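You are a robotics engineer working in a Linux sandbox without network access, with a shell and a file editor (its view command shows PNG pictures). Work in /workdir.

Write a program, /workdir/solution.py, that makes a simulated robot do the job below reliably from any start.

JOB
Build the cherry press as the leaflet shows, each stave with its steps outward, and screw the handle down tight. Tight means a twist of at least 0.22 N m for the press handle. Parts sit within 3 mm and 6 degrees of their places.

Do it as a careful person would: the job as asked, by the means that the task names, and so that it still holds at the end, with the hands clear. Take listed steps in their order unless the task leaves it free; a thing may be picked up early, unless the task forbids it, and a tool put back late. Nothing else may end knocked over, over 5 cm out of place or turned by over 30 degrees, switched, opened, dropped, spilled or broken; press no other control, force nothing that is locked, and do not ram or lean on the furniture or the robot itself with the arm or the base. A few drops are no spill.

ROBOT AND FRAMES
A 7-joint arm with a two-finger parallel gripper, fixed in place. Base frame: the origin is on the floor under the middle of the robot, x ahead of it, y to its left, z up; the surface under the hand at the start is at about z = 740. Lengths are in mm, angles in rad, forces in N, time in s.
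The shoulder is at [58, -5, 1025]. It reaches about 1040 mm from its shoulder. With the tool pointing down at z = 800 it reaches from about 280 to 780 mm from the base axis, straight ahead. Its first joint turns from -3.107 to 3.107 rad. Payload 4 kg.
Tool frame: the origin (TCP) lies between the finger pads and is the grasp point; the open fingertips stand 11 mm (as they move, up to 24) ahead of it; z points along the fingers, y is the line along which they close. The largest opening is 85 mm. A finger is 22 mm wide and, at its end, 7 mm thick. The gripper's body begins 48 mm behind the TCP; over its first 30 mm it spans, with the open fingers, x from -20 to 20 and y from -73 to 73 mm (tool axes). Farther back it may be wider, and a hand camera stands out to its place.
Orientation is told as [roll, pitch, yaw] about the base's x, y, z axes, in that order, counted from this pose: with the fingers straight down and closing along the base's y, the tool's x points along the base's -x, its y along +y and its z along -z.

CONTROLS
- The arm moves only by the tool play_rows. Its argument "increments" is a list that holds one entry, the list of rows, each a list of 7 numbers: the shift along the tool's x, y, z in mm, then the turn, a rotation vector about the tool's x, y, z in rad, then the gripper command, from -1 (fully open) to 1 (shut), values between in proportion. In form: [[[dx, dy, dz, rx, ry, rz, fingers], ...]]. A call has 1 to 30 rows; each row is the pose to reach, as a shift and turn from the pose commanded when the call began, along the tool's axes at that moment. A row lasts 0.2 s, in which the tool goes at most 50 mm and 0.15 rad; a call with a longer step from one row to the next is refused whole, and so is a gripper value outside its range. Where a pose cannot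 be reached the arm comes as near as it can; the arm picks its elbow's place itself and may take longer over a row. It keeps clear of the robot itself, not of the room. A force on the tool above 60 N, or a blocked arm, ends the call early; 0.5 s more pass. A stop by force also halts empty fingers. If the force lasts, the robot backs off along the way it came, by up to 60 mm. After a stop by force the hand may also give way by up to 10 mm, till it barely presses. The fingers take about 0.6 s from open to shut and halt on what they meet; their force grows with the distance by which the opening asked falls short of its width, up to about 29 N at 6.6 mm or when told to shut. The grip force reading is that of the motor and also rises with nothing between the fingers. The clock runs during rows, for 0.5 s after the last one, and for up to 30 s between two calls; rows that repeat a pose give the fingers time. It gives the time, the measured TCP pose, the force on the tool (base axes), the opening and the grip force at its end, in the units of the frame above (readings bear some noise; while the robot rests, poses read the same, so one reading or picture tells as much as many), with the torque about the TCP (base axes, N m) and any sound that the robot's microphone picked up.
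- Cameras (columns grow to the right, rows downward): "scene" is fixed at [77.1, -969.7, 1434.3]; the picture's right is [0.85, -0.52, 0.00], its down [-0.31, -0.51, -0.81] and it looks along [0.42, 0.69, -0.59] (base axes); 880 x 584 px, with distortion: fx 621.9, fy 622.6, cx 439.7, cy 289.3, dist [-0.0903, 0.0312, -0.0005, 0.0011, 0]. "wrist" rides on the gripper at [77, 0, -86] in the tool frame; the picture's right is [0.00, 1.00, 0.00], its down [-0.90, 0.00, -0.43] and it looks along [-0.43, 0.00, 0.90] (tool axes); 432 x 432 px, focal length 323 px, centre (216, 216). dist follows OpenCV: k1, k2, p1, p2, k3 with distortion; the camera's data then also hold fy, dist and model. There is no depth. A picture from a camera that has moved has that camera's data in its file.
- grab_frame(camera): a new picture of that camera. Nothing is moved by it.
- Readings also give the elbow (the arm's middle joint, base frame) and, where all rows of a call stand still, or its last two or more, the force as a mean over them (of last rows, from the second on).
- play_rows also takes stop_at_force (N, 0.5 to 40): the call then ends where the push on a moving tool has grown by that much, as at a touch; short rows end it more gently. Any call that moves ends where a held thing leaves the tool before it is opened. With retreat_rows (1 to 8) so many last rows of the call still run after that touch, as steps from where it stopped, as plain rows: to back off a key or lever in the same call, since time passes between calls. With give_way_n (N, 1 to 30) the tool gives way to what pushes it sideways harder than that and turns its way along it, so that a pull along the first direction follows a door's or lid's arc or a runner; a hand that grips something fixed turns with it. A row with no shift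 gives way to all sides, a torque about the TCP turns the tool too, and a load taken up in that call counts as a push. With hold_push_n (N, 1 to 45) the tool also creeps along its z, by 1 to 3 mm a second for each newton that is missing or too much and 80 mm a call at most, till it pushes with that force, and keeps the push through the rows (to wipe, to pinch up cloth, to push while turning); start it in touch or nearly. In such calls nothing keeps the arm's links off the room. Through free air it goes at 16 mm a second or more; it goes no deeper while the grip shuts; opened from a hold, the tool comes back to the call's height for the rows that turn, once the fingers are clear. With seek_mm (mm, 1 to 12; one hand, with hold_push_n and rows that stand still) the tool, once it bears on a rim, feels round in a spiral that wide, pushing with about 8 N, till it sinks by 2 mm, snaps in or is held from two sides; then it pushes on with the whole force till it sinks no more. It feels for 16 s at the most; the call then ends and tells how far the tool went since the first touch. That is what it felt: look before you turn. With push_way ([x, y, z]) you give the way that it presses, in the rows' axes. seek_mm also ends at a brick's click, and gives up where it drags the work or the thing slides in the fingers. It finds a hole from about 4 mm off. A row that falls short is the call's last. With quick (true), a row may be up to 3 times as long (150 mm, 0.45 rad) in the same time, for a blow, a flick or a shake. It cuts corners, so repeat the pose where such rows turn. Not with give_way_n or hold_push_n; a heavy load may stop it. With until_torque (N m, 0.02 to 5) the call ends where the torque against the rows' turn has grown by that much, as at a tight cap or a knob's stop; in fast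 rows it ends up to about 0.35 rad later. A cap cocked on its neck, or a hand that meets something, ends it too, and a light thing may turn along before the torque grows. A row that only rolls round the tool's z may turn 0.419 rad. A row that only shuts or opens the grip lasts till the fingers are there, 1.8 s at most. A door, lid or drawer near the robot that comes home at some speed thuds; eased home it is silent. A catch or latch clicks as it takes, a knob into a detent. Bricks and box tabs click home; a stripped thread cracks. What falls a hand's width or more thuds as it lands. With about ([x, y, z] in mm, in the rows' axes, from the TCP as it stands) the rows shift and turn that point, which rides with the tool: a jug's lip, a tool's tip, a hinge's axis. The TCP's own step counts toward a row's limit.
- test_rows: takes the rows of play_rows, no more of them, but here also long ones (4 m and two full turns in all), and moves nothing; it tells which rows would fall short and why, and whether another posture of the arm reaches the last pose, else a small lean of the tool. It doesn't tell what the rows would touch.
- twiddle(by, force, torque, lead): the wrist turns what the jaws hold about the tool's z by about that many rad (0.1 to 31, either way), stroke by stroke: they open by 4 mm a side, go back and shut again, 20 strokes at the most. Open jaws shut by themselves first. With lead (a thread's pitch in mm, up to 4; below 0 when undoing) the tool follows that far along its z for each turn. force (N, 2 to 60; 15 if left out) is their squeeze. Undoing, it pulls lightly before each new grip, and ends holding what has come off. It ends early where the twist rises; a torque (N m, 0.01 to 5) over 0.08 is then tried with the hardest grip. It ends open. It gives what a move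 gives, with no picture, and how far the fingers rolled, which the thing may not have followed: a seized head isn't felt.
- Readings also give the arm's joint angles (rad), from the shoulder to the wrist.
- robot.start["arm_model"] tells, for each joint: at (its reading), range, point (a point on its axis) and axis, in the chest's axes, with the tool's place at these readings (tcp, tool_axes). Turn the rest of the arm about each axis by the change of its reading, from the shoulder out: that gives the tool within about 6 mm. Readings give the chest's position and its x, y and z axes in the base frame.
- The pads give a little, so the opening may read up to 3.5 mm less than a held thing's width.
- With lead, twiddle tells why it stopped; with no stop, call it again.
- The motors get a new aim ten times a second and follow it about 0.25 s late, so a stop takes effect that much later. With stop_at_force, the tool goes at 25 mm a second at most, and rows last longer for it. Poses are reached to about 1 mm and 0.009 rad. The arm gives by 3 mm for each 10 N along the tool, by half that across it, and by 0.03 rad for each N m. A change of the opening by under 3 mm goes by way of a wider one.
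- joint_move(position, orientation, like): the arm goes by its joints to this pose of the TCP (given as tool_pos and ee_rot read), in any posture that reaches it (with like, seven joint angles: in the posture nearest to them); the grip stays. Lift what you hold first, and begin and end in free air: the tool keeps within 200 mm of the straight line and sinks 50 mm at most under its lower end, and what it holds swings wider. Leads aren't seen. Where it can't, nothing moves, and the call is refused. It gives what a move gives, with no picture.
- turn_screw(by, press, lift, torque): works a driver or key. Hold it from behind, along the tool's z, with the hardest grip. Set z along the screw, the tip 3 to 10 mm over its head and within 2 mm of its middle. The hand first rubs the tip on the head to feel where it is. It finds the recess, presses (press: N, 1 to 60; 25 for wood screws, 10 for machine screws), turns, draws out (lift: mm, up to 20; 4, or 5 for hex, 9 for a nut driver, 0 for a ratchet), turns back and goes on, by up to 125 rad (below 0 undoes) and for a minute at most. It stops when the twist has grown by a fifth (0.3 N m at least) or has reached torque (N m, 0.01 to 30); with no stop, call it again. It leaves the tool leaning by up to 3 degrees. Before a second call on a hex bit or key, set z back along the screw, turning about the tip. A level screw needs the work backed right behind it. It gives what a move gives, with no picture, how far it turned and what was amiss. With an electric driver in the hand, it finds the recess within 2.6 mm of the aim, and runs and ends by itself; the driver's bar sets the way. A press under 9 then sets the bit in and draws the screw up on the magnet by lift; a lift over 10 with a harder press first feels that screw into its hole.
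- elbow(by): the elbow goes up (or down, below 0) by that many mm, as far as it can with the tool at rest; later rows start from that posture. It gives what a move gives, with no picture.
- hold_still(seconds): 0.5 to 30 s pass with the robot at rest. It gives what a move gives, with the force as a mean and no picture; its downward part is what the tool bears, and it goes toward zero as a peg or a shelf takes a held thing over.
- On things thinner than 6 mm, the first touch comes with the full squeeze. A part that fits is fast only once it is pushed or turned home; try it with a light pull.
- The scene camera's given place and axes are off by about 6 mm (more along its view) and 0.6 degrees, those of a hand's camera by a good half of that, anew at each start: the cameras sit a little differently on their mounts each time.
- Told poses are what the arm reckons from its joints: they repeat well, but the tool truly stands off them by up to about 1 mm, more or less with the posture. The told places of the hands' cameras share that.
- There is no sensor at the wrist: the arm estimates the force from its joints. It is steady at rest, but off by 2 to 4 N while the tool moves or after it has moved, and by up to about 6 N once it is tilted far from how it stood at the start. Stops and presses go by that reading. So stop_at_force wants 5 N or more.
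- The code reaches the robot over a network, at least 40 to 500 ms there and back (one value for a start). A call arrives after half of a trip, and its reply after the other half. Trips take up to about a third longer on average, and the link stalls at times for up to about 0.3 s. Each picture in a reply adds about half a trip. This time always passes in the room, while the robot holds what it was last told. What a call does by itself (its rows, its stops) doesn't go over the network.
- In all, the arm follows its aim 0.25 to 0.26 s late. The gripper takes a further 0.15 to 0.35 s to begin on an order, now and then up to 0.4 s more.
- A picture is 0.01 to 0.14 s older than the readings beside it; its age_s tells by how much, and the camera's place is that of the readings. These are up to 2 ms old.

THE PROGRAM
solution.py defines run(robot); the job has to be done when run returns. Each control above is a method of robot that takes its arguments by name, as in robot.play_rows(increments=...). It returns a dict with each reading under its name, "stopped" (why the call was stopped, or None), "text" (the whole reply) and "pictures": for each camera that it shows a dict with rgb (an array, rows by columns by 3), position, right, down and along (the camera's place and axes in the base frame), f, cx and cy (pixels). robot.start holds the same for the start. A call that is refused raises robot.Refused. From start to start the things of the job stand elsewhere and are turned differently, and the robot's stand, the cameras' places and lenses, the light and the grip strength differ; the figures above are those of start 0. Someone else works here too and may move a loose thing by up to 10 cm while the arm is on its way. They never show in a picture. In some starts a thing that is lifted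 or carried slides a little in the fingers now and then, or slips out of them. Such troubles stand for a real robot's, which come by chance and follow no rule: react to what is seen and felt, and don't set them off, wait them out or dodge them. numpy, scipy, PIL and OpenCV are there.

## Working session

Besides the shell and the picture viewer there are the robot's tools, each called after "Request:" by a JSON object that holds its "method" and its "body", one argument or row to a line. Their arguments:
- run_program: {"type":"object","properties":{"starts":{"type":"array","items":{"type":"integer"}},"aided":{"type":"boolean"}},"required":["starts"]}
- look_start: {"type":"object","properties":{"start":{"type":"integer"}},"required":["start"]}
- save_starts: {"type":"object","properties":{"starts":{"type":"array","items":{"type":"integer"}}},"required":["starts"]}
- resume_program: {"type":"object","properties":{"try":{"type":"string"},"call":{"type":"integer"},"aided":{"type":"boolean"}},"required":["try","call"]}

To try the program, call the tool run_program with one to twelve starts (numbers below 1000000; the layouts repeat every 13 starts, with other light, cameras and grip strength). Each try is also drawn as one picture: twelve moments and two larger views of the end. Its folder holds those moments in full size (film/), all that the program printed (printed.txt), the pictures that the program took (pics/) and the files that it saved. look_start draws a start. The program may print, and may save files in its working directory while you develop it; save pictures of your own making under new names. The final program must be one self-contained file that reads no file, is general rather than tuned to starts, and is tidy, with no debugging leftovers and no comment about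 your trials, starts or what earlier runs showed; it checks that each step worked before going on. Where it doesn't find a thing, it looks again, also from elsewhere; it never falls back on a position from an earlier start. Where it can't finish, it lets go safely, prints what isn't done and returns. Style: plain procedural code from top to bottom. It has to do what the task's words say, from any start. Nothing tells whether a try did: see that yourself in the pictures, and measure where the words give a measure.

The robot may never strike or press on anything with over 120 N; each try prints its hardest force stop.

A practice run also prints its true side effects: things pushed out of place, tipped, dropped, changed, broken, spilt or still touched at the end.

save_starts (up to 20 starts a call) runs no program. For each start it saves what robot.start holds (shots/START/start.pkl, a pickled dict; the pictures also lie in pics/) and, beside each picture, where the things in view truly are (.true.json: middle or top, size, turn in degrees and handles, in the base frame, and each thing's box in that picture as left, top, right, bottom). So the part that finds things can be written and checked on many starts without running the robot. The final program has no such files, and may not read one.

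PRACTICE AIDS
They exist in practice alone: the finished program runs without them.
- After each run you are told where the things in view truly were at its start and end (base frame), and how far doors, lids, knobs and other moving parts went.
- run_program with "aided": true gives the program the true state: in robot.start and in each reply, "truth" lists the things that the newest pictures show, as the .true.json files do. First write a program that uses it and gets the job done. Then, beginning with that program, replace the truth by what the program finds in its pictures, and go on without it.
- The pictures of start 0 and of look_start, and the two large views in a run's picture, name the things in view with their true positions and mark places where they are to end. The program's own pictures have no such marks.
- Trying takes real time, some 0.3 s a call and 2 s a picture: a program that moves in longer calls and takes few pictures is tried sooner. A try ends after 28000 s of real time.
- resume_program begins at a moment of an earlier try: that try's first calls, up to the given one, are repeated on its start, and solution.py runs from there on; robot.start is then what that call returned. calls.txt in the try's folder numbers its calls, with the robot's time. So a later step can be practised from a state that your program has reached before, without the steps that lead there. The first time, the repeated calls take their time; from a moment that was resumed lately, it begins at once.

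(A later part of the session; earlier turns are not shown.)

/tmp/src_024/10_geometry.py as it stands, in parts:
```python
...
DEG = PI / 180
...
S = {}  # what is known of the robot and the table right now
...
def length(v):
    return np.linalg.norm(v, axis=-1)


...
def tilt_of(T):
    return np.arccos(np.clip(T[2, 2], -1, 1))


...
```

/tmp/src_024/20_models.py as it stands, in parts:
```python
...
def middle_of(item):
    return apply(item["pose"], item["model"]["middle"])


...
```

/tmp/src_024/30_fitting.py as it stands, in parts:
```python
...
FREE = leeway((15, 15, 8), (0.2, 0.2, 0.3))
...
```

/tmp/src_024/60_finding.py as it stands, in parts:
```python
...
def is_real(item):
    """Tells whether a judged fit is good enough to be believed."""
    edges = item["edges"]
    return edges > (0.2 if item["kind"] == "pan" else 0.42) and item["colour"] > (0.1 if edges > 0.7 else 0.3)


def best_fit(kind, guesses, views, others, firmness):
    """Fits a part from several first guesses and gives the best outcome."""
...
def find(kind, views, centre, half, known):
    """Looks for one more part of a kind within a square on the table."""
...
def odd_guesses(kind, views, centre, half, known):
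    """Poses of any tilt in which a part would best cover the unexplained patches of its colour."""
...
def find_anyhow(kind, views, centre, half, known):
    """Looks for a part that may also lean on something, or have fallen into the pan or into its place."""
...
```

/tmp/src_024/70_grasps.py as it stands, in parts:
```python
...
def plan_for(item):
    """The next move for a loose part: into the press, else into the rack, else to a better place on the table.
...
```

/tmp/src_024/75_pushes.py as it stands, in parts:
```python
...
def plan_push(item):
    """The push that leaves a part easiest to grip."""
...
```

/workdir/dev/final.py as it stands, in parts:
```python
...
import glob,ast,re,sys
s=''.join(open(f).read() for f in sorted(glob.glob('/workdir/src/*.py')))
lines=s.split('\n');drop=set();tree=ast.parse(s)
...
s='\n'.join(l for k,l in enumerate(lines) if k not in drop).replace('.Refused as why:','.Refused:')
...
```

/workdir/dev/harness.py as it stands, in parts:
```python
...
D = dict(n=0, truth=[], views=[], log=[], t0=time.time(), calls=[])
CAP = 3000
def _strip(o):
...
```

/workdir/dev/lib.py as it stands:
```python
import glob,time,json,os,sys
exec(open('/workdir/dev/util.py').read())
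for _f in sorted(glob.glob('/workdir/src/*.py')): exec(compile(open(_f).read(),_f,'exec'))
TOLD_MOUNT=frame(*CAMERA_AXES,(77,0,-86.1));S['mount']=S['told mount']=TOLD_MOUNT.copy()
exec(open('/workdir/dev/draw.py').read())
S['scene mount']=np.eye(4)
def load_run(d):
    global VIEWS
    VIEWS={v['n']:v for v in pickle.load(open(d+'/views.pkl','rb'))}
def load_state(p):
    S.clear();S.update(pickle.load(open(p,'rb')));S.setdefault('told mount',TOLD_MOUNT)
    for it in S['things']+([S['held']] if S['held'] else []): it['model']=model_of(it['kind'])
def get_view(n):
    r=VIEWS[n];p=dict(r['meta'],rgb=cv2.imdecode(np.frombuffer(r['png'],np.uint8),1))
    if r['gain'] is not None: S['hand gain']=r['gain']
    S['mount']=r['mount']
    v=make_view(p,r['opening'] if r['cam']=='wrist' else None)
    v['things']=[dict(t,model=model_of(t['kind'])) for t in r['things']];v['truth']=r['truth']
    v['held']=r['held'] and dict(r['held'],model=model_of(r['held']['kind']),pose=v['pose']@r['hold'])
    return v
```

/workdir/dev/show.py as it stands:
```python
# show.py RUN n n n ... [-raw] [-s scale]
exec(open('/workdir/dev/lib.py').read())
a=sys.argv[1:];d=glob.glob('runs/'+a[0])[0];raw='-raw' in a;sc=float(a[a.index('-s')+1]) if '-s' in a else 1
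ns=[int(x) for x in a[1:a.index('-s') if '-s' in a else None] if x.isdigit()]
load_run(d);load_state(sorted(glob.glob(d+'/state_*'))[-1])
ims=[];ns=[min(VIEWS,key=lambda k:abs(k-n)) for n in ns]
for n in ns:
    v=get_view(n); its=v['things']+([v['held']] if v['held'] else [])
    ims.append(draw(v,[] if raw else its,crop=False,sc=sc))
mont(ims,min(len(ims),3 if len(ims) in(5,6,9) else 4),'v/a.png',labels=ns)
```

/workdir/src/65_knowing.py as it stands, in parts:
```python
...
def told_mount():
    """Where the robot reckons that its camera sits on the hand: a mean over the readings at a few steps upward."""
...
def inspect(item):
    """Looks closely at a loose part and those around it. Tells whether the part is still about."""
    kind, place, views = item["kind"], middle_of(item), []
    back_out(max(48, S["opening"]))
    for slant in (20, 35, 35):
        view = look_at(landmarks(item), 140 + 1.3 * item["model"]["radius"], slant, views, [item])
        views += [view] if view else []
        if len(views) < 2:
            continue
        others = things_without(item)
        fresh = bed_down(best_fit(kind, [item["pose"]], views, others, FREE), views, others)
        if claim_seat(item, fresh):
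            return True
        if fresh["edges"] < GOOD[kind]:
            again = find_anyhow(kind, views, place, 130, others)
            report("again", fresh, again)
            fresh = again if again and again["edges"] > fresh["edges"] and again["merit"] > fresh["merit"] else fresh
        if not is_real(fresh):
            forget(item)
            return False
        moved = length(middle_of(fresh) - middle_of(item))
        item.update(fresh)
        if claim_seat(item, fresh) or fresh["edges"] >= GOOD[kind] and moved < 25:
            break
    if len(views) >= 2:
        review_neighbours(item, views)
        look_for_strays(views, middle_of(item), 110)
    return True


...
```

```bash
cd /workdir && python3 dev/show.py 027_start153 534 541 543 545 547 551
```

```text
(no output)
```

View /workdir/v/a.png

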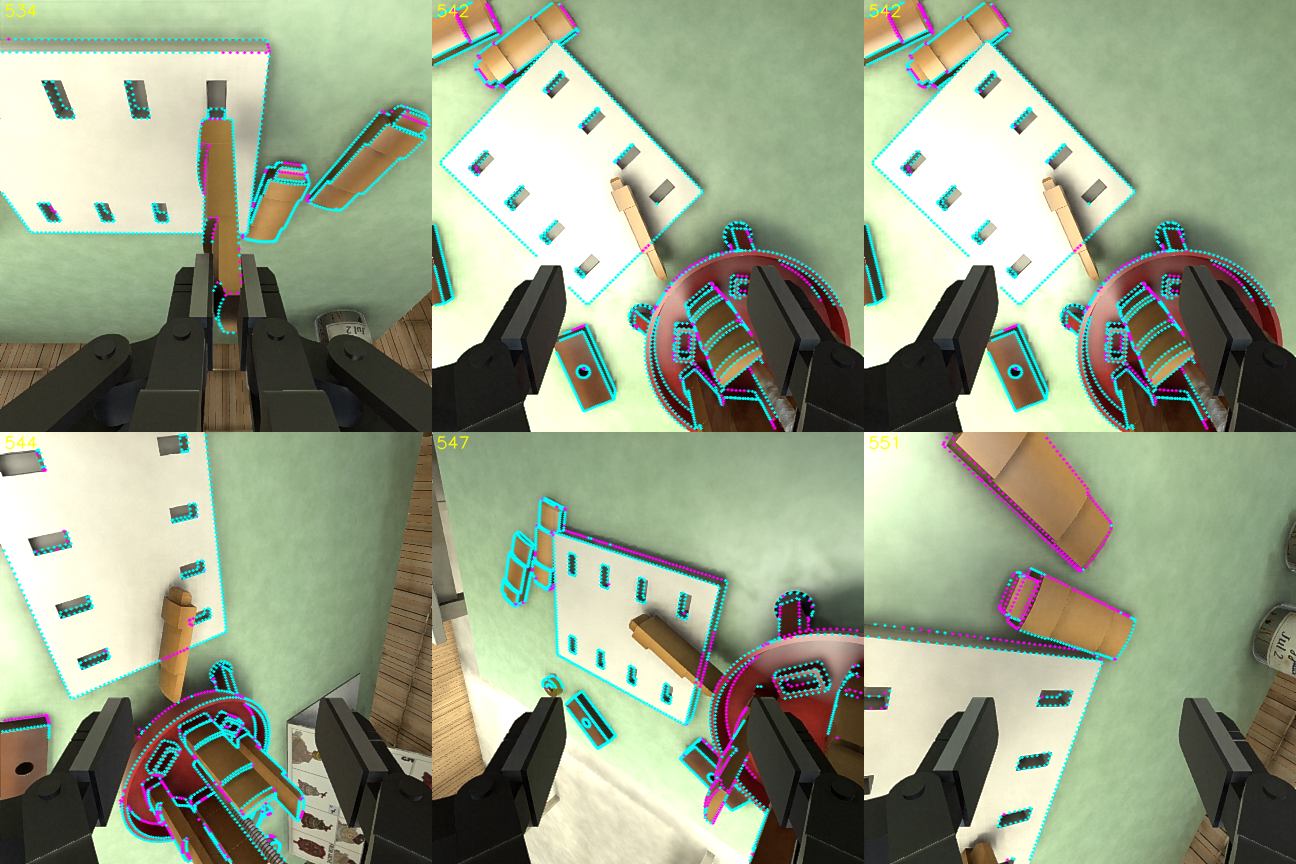

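```bash
cd /workdir && sed -n 1,290p src/60_finding.py; sed -n 180,208p src/65_knowing.py
```

```text
# ---------------------------------------------------------------- finding things

# For each kind: its colour, and the ways it can rest on the table, from the usual one to the most awkward.
UPRIGHT, OVER, ON_SIDE = np.eye(4), turn(x=PI), turn(x=PI / 2)
STEPS_UP = frame((0, 1, 0), (0, 0, 1), (1, 0, 0))
COLOUR = {"pan": "red", "rack": "pale", "plunger": "oak", "wide hoop": "black", "narrow hoop": "rim",
          "handle": "red", "block": "walnut", "stave": "oak", "collar": "brass"}
RESTS = {"stave": [STEPS_UP, turn(y=0.09) @ OVER @ STEPS_UP, ON_SIDE @ STEPS_UP, inverse(ON_SIDE) @ STEPS_UP],
         "plunger": [UPRIGHT, turn(y=PI / 2 + 0.31), OVER], "handle": [UPRIGHT, ON_SIDE, OVER],
         "block": [UPRIGHT, turn(y=PI / 2), ON_SIDE], "collar": [UPRIGHT, ON_SIDE]}
GOOD = dict.fromkeys(COLOUR, 0.74) | {"narrow hoop": 0.62, "wide hoop": 0.68}  # share of edges in a sure fit
REVERSIBLE = ("wide hoop", "narrow hoop", "block", "collar")
KIT = ["plunger", "wide hoop", "narrow hoop", "handle"] + ["block"] * 2 + ["stave"] * 8 + ["collar"]


def ramp(value, low, high):
    return np.clip((value - low) / (high - low), 0, 1)


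def colour_map(view, name):
    """1 where a picture shows this colour, 0 elsewhere."""
    if "maps" not in view:
        r, g, b = np.moveaxis(cv2.GaussianBlur(view["rgb"], (0, 0), 0.8) + 3, -1, 0)
        warm, yellow, light = r / g, g / b, view["tones"][..., 0]
        tint = np.array([r - g, g - b - 0.035 * (r + g + b)]) / (r + g + b)
        hue, vivid = heading(tint) / DEG, np.hypot(*tint)
        nearby = cv2.medianBlur(np.clip(light, 0, 255).astype(np.uint8), 15) + 8.0
        green = ramp(warm, 0.97, 0.93) * ramp(yellow, 1.06, 1.12) * ramp(yellow, 1.6, 1.5) * ramp(g, 235, 220)
        maps = dict(green=green, red=ramp(np.abs(hue), 24, 16) * ramp(vivid, 0.05, 0.09) * ramp(r - g, 28, 42),
                    oak=ramp(hue, 24, 32) * ramp(hue, 68, 58) * ramp(vivid, 0.03, 0.055),
                    walnut=ramp(warm, 1.05, 1.12) * ramp(r - g, 55, 42) * ramp(yellow, 1.55, 1.4) * ramp(g, 135, 115),
                    pale=ramp(warm, 0.94, 0.98) * ramp(warm, 1.2, 1.13) * ramp(yellow, 1.25, 1.17) * ramp(g, 90, 120),
                    black=ramp(light / nearby, 0.85, 0.7) * ramp(warm, 1.2, 1.1),
                    brass=(1 - green) * ramp(warm, 1.42, 1.3) * np.maximum(ramp(yellow, 1.35, 1.6), ramp(g, 185, 205)),
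                    rim=ramp(np.abs(light + 8 - nearby) / nearby, 0.03, 0.12) * ramp(warm, 1.2, 1.1))
        view["maps"] = {key: (value * 255).astype(np.uint8) for key, value in maps.items()}
    return view["maps"][name].astype(np.float32) / 255


@functools.cache
def patches_of(kind):
    """Convex sets of points that together cover a part."""
    model = model_of(kind)
    if not kind.endswith("hoop"):
        return model["corners"]
    ring = np.vstack(SHAPES[kind]()[0][1])
    return model["corners"][1:] + [ring[np.abs(wrap(heading(ring.T) - k * PI / 16)) < 0.1] for k in range(32)]


def cover(view, items, grow=0):
    """The pixels of a view that these things take up."""
    mask = np.zeros(view["rgb"].shape[:2], np.uint8)
    for item in items:
        for patch in item["model"]["corners"] if item["kind"] == "hand" else patches_of(item["kind"]):
            pixels, seen = project(view, apply(item["pose"], patch))
            if seen.any() or item["kind"] in ("hand", "rack"):
                corners = cv2.convexHull((np.clip(pixels, -4000, 4000) * 8).astype(np.int32))
                cv2.fillConvexPoly(mask, corners, 1, shift=3)
    return cv2.dilate(mask, np.ones((2 * grow + 1,) * 2, np.uint8)) > 0


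def grid_over(centre, half, step, height=0.0):
    """A square of points over the table; its rows run along x."""
    ticks = np.arange(-round(half / step), round(half / step) + 1) * step
    return np.stack(np.broadcast_arrays(ticks + centre[0], ticks[:, None] + centre[1], TABLE + height), -1)


def laid(kind, rest, place, yaw, lift=0.0):
    """The pose of a part that rests on the table in some way, with its middle over a place."""
    model = model_of(kind)
    T = shift(place[0], place[1], TABLE) @ turn(z=yaw) @ rest @ shift(*-model["middle"])
    return shift(z=lift - lowest(model, T)) @ T


@functools.cache
def stencil(kind, rest, yaw):
    """A part's section at a telling height, plus inside and minus just outside, and that height."""
    model = model_of(kind)
    T = laid(kind, RESTS.get(kind, [UPRIGHT])[rest], (0, 0), yaw)
    height = {("pan", 0): 60, ("rack", 0): 17, ("plunger", 0): 14, ("handle", 0): 24, ("handle", 2): 8,
              ("plunger", 2): 95, ("plunger", 1): 28}.get((kind, rest), apply(T, model["middle"])[2] - TABLE)
    grid = grid_over((0, 0), length(apply(T, model["hull"])[:, :2]).max() + 8, 2, 5 if kind == "stave" else height)
    depth = distance_to(model, apply(inverse(T), grid.reshape(-1, 3))).reshape(grid.shape[:2])
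    inside = ndimage.binary_fill_holes(ndimage.binary_closing(depth < 1, iterations=6)) if kind == "pan" else depth < 1
    outside = ndimage.binary_dilation(inside, iterations=4) & ~ndimage.binary_dilation(inside)
    shape = inside / inside.sum() - (0.5 if kind == "stave" else 0.9) * outside / outside.sum()
    return shape.astype(np.float32), height


def likely_places(kind, rest, views, centre, half, known, count):
    """The places and turns at which a part's colour best fits its outline, leaving out the known things."""
    shape, height = stencil(kind, rest, 0.0)
    grid = grid_over(centre, half + len(shape), 2, height)
    total, looks = np.zeros((2, *grid.shape[:2]), np.float32)
    for view in views:
        camera = inverse(camera_of(view))
        lens = np.array([[view["focal"][0], 0, view["centre"][0]], [0, view["focal"][1], view["centre"][1]], [0, 0, 1]])
        warp = lens @ np.c_[2 * camera[:3, :2], apply(camera, grid[0, 0])]
        weight = np.where(cover(view, known, 2), 0.1, 1).astype(np.float32) * ~cover(view, fingers_in(view), 6)
        shown = np.dstack([colour_map(view, COLOUR[kind]) * np.where(weight == 1, 1, 0.3 * weight), weight])
        shown = cv2.warpPerspective(shown, warp, grid.shape[:2], flags=cv2.INTER_LINEAR | cv2.WARP_INVERSE_MAP)
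        shown *= (grid @ camera[2, :3] + camera[2, 3] > 0)[..., None]
        total, looks = total + shown[..., 0], looks + shown[..., 1]
    share = total / (looks + 0.05)
    allowed = (inside_table(grid) > -5) & (np.abs(grid[..., :2] - centre[:2]).max(-1) <= half)
    allowed &= length(grid[..., :2] - S["shoulder"][:2]) < 985
    span = 360 if kind == "pan" or (kind, rest) in (("plunger", 1), ("handle", 1)) else 180
    yaws = [0.0] if kind in ("plunger", "collar") and rest != 1 else np.arange(0, span, 7.5) * DEG
    scores = np.array([cv2.filter2D(share, -1, stencil(kind, rest, yaw)[0]) * allowed for yaw in yaws])
    best, turns, places = scores.max(0), scores.argmax(0), []
    while len(places) < count and best.max() > max(0.2, 0.6 * scores.max()):
        cell = np.unravel_index(best.argmax(), best.shape)
        places.append((grid[cell], yaws[turns[cell]]))
        best[length(grid - grid[cell]) < 30] = 0
    return places


def views_of(point, views, count):
    """The views that show a point best."""
    def worth(view):
        pixel, seen = project(view, point)
        hidden = not seen or cover(view, fingers_in(view), 15)[int(pixel[1]), int(pixel[0])]
        return length(camera_of(view)[:3, 3] - point) + 4 * max(0, np.abs(pixel - 216).max() - 160) + 1000 * hidden
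    return [view for view in sorted(views, key=worth)[:count] if project(view, point)[1]]


def judge(item, views, others):
    """Notes how well a thing's pose explains the views: a merit for comparing poses, and shares from 0 to 1."""
    seen, due = support(item, views, others)
    colour, good, bad, area = COLOUR[item["kind"]], 0.0, 0.0, 0.0
    near = [other for other in others if other is not item and length(middle_of(other) - middle_of(item)) < 250]
    alike = [other for other in near if COLOUR[other["kind"]] == colour]
    for view in views:
        pixels = np.argwhere(cover(view, [item]) & ~cover(view, alike + fingers_in(view)))
        step = 1 + len(pixels) // 700
        rows, columns = pixels[::step][trace([item] + near, *rays_through(view, pixels[::step, ::-1]))[1] < 1].T
        good += step * colour_map(view, colour)[rows, columns].sum()
        bad += 0 if item["kind"] in SHINY else step * colour_map(view, "green")[rows, columns].sum()
        area += step * len(rows)
    item.update(merit=1.6 * seen - 0.6 * due + (good - 2 * bad) / 60, edges=seen / (due + 5), colour=good / (area + 50))
    return item


def stave_guesses(place, yaw):
    """Flat or on edge, either way round, level or propped up at one end."""
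    slopes = [(0, 0), (0, 16), (0.24, 0), (-0.24, 0)]
    return [laid("stave", turn(y=pitch) @ rest, place, yaw + flip, lift)
            for k, rest in enumerate(RESTS["stave"]) for pitch, lift in slopes[:4 if k < 2 else 1] for flip in (0, PI)]


def is_real(item):
    """Tells whether a judged fit is good enough to be believed."""
    edges = item["edges"]
    return edges > (0.2 if item["kind"] == "pan" else 0.42) and item["colour"] > (0.1 if edges > 0.7 else 0.3)


def best_fit(kind, guesses, views, others, firmness):
    """Fits a part from several first guesses and gives the best outcome."""
    places = np.array(guesses)[:, :2, 3]
    near = [other for other in others if length(middle_of(other)[:2] - places).min() < other["model"]["radius"] + 150]
    items = [thing(kind, T) for T in guesses]
    coarse = max(5.0, 2400 / length(camera_of(views[0])[:3, 3] - middle_of(items[0])))
    for spans, keep in (((coarse, 0.6 * coarse), 5), ((4, 2.5), 1)):
        for item in items:
            fit([item], views, spans, firmness, near)
        items = sorted((judge(item, views, near) for item in items), key=lambda item: -item["merit"])[:keep]
    if kind == "stave":
        for axis in np.eye(3):
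            items.append(thing(kind, items[0]["pose"] @ about((0, 7, 53.5), turn(*axis * PI))))
            fit(items[-1:], views, (0.8 * coarse, 4, 2.5), firmness, near)
            judge(items[-1], views, near)
    return max(items, key=lambda item: item["merit"])


def find_lugs(hoop, views, others):
    """Turns a fitted hoop about its axis to where its lugs show best."""
    lugs = build(SHAPES[hoop["kind"]]()[1:])
    poses = [hoop["pose"] @ turn(z=angle * DEG) for angle in np.arange(0, 180, 1.5)]
    hoop["pose"] = max(poses, key=lambda pose: support(hoop | dict(model=lugs, pose=pose), views)[0])
    fit([hoop], views, (3, 2), FLAT, others)


def has_fallen(item):
    return item["kind"] != "stave" and tilt_of(item["pose"]) > 1


def plainest_pose(kind, T):
    """Of the poses in which a part would look the same, the one that is nearest to one of its rests."""
    spins = [turn(z=angle * DEG) for angle in range(0, 360, 3 if kind in ("plunger", "collar") else 180)]
    flips = [UPRIGHT, about(model_of(kind)["middle"], OVER)] if kind in REVERSIBLE else [UPRIGHT]
    ups = np.array(RESTS.get(kind, [UPRIGHT]))[:, 2, :3]
    return max((T @ flip @ spin for flip in flips for spin in spins), key=lambda pose: max(ups @ pose[2, :3]))


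def bed_down(item, views, others):
    """Gives a freely fitted part its exact resting pose where it is close to one."""
    if has_fallen(item):
        item["pose"] = plainest_pose(item["kind"], item["pose"])
    kind, T = item["kind"], item["pose"]
    for rest in RESTS.get(kind, [UPRIGHT]):
        spin = T @ inverse(rest)
        if tilt_of(spin) < 6 * DEG:
            flat = thing(kind, laid(kind, rest, middle_of(item), heading(spin[:, 0])))
            if abs(middle_of(flat)[2] - middle_of(item)[2]) < 3:
                fit([flat], views, (3, 2), FLAT, others)
                if kind.endswith("hoop"):
                    find_lugs(flat, views, others)
                if judge(flat, views, others)["edges"] > item["edges"] - 0.03:
                    item.update(flat)
    return item


def find(kind, views, centre, half, known):
    """Looks for one more part of a kind within a square on the table."""
    found = []
    for k, rest in enumerate(RESTS.get(kind, [UPRIGHT])):
        if kind == "stave" and k % 2:
            continue
        for place, yaw in likely_places(kind, k, views, centre, half, known, 3):
            best = views_of(place, views, 3)
            if len(best) < 2:
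                continue
            if kind == "stave":
                item = best_fit(kind, stave_guesses(place, yaw), best, known, FREE)
            else:
                flips = [np.eye(4), OVER] if kind == "handle" else [np.eye(4)]
                item = best_fit(kind, [laid(kind, flip @ rest, place, yaw) for flip in flips], best, known, FLAT)
                if item["edges"] < GOOD[kind] and kind not in ("pan", "rack"):
                    propped = [laid(kind, rest, place, yaw, lift) for lift in (0, 9, 18)]
                    item = max(item, best_fit(kind, propped, best, known, FREE), key=lambda each: each["merit"])
            if is_real(item):
                found.append(bed_down(item, best, known))
                if item["edges"] > GOOD[kind]:
                    return item
    return max(found, key=lambda item: item["edges"], default=None)


def evidence(kind, view, known):
    """For every third pixel: how much it speaks for one more part of a kind, and the depth of the known things."""
    shown, items = cv2.blur(colour_map(view, COLOUR[kind]), (3, 3))[::3, ::3], known + fingers_in(view)
    depth, owner, _ = trace(items, *rays_through(view, 3 * np.argwhere(shown > -1)[:, ::-1]))
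    alike = [COLOUR.get(item["kind"], "black") == COLOUR[kind] or kind.endswith("hoop") for item in items] + [False]
    alike = ndimage.binary_dilation(np.array(alike)[owner].reshape(shown.shape))
    worth = np.where(alike, 0 if kind.endswith("hoop") else 0.5 * shown - 0.4, 2 * shown - 1)
    return np.dstack([worth, np.minimum(depth, 3000).reshape(shown.shape)]).astype(np.float32)


def vote(points, views, maps):
    """How much the views speak for each row of points belonging to the part that is looked for."""
    total = -np.clip(TABLE - points[..., 2], 0, 5)
    for view, chart in zip(views, maps):
        pixels, seen = project(view, points)
        worth, depth = np.moveaxis(sample(chart, pixels / 3), -1, 0)
        camera = camera_of(view)
        total += worth * (seen & ((points - camera[:3, 3]) @ camera[:3, 2] < depth + 2))
    return total.mean(1)


def odd_guesses(kind, views, centre, half, known):
    """Poses of any tilt in which a part would best cover the unexplained patches of its colour."""
    random, model, maps = np.random.default_rng(0), model_of(kind), [evidence(kind, view, known) for view in views]
    body = random.choice(skin_of(kind), 50) - model["middle"]
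    spots = random.uniform((-half, -half, 0), (half, half, 1), (30000, 3))
    spots = np.c_[spots[:, :2] + centre[:2], TABLE + 3 + 200 * spots[:, 2] ** 2]
    spots = np.tile(spots[np.argsort(-vote(spots[:, None], views, maps))[:100]], (15, 1))
    axes = Rotation.random(len(spots), 0).as_matrix()
    places = spots - np.einsum("nij,nj->ni", axes, random.choice(body, len(spots)))
    scores = np.full(len(spots), -99.0)
    for step in range(120):
        size = 0.5 * 0.98 ** step * random.random((len(places), 1))
        new_axes = Rotation.from_rotvec(size * random.normal(size=places.shape)).as_matrix() @ axes
        new_places = places + 25 * size * random.normal(size=places.shape)
        new_scores = vote(new_places[:, None] + body @ new_axes.transpose(0, 2, 1), views, maps)
        better = new_scores > scores
        axes[better], places[better], scores[better] = new_axes[better], new_places[better], new_scores[better]
        if step % 24 == 23:
            best = np.argsort(-scores)[:len(scores) // 2]
            axes, places, scores = axes[best], places[best], scores[best]
    guesses = []
    for R, place in zip(axes[scores > max(0.1, 0.6 * scores[0])], places):
        T = frame(*R.T, place) @ shift(*-model["middle"])
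        if all(distance_to(model, apply(inverse(other) @ T, body + model["middle"])).max() > 7 for other in guesses):
            guesses.append(T)
    if kind == "stave":
        return [T @ about(model["middle"], turn(z=k * PI / 2) @ flip)
                for T in guesses[:3] for k in range(4) for flip in (UPRIGHT, OVER)] + guesses[3:8]
    return guesses[:8]




def look_for_strays(views, centre, half):
    """Looks in some views for the parts that are missing or in doubt."""
    for kind in dict.fromkeys(KIT):
        weakest = min(loose(kind), key=lambda item: item["edges"], default=None)
        missing = sum(item["kind"] == kind for item in S["things"]) < KIT.count(kind)
        if missing or weakest and weakest["edges"] < 0.55:
            stray = find(kind, views, centre, half, S["things"])
            if stray and stray["edges"] > 0.6:
                S["things"] = things_without(None if missing else weakest) + [stray]


def relocate(fixture):
    """Finds the pan or the rack again, at most once for each part that is carried. Tells whether it looked."""
    if fixture["kind"] in S["found again"]:
        return False
    S["found again"].append(fixture["kind"])
    kind, views = fixture["kind"], look_around(landmarks(fixture), 380, (14, 27, 27), [fixture])
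    others = things_without(fixture, *built() * (kind == "pan"))
    if len(views) >= 2:
        best = best_fit(kind, [fixture["pose"]], views, things_without(fixture), FLAT)
        if best["edges"] < 0.6:
            elsewhere = find(kind, views, middle_of(fixture), 150, others)
            best = elsewhere if elsewhere and elsewhere["edges"] > best["edges"] else best
        report("relocate", kind, best["edges"], middle_of(best) - middle_of(fixture))
        set_pose(fixture, best["pose"])
    return True
```

```bash
cd /workdir && sed -n 290,312p src/60_finding.py; cat > /tmp/c.py <<'E'
exec(open('/workdir/dev/lib.py').read())
np.set_printoptions(precision=1,suppress=True,linewidth=170)
d='runs/027_start153';load_run(d);sts=sorted(glob.glob(d+'/state_*'));print([s[-8:-4] for s in sts[-5:]]);load_state([s for s in sts if int(s[-8:-4])<=530][-1])
views=[get_view(k) for k in (542,544,547)];known=views[0]['things']
def f(i): return i and '%s e%.2f c%.2f m%.0f tilt %.0f'%(middle_of(i),i['edges'],i['colour'],i['merit'],tilt_of(i['pose'])/DEG)
print([middle_of(i) for i in known if i['kind']=='stave' and 'seat' not in i])
c=np.array([787.1,-10.5,847.8]);print('find',f(find('stave',views,c,180,known)))
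t=time.time();print('anyhow',f(find_anyhow('stave',views,c,180,known)),time.time()-t)
g=odd_guesses('stave',views,c,180,known);it=best_fit('stave',g,views,known,FREE);print('odd',len(g),f(it))
S['things']=[i for i in S['things'] if not(i['kind']=='stave' and length(middle_of(i)-(813,159,800))<10)]+[it]
t=time.time();p=plan_for(it);print('plan',p and (p['cost'],p['grasp']['way']['width']),time.time()-t)
if not p: q=plan_push(it);print('push',q and (q['cost'],q['way'],q['far']))
E
python3 /tmp/c.py
```

```text
def find_anyhow(kind, views, centre, half, known):
    """Looks for a part that may also lean on something, or have fallen into the pan or into its place."""
    found = [find(kind, views, centre, half, known)]
    if found[0] is None or found[0]["edges"] < GOOD[kind]:
        guesses = odd_guesses(kind, views, centre, half, known)
        if length((centre - S["pan"]["pose"][:3, 3])[:2]) < half:
            guesses += [target["pose"] for target in press_goals(kind)[:6]]
        if guesses:
            found.append(bed_down(best_fit(kind, guesses, views, known, FREE), views, known))
    found = [item for item in found if item and is_real(item)]
    return max(found, key=lambda item: item["merit"], default=None)


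def table_points(views):
    """Points where the views show the table top."""
    grid = grid_over((0, 0), 1500, 10)
    for view in views:
        if "votes" not in view:
            pixels, seen = project(view, grid)
            votes = np.where((colour_map(view, "green") > 0.9) & (view["rgb"][..., 1] > 70), 3, -2)
            view["votes"] = seen * sample((votes * ~cover(view, fingers_in(view), 6)).astype(np.float32), pixels)
    green = ndimage.binary_opening(sum(view["votes"] for view in views) > 0, iterations=2)
['0524', '0547', '0551', '0555', '0557']
[array([940.8, 196.7, 748.7]), array([930.7, 114.6, 748.7])]
find [931.2 113.7 748.7] e0.88 c0.23 m101 tilt 90
anyhow [931.2 113.7 748.7] e0.88 c0.23 m101 tilt 90 3.818798303604126
odd 29 [747.3   0.1 775.3] e0.85 c0.96 m381 tilt 90
plan (np.float64(6.655359024962428), 14) 1.274958848953247
```

```bash
cd /workdir && python3 - <<'E'
def sub(p,a,b):
    p='/workdir/src/'+p;s=open(p).read();assert s.count(a)==1,a;open(p,'w').write(s.replace(a,b))
sub('60_finding.py','''def is_real(item):
    """Tells whether a judged fit is good enough to be believed."""
''','''def is_real(item, others):
    """Tells whether a judged fit is good enough to be believed, and is not one of the others over again."""
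    if any(other["kind"] == item["kind"] and length(middle_of(other) - middle_of(item)) < 6 for other in others):
        return False
''')
sub('60_finding.py','            if is_real(item):','            if is_real(item, known):')
sub('60_finding.py','if item and is_real(item)]','if item and is_real(item, known)]')
sub('65_knowing.py','if not is_real(fresh):','if not is_real(fresh, others):')
E
grep -n "is_real" src/*.py; python3 /tmp/c.py | tail -4
cp -r src /tmp/src_028; sed -i 's/^CAP = 3000/CAP = 6000/' dev/harness.py; python3 dev/final.py /tmp/f.py && python3 dev/lint.py /tmp/f.py | grep -v rule_for; awk 'length>120' /tmp/f.py; python3 dev/mk.py dev/t2.py; df -h /workdir | tail -1
```

```text
src/60_finding.py:152:def is_real(item, others):
src/60_finding.py:234:            if is_real(item, known):
src/60_finding.py:302:    found = [item for item in found if item and is_real(item, known)]
src/65_knowing.py:148:        if not is_real(fresh, others):
find None
anyhow [747.3   0.1 775.3] e0.85 c0.96 m381 tilt 90 10.788386821746826
odd 29 [747.3   0.1 775.3] e0.85 c0.96 m381 tilt 90
plan (np.float64(6.655359024962428), 14) 1.263991355895996
unused {'run'}
long lines 0
/dev/vda        252G   14G   68G  18% /
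```

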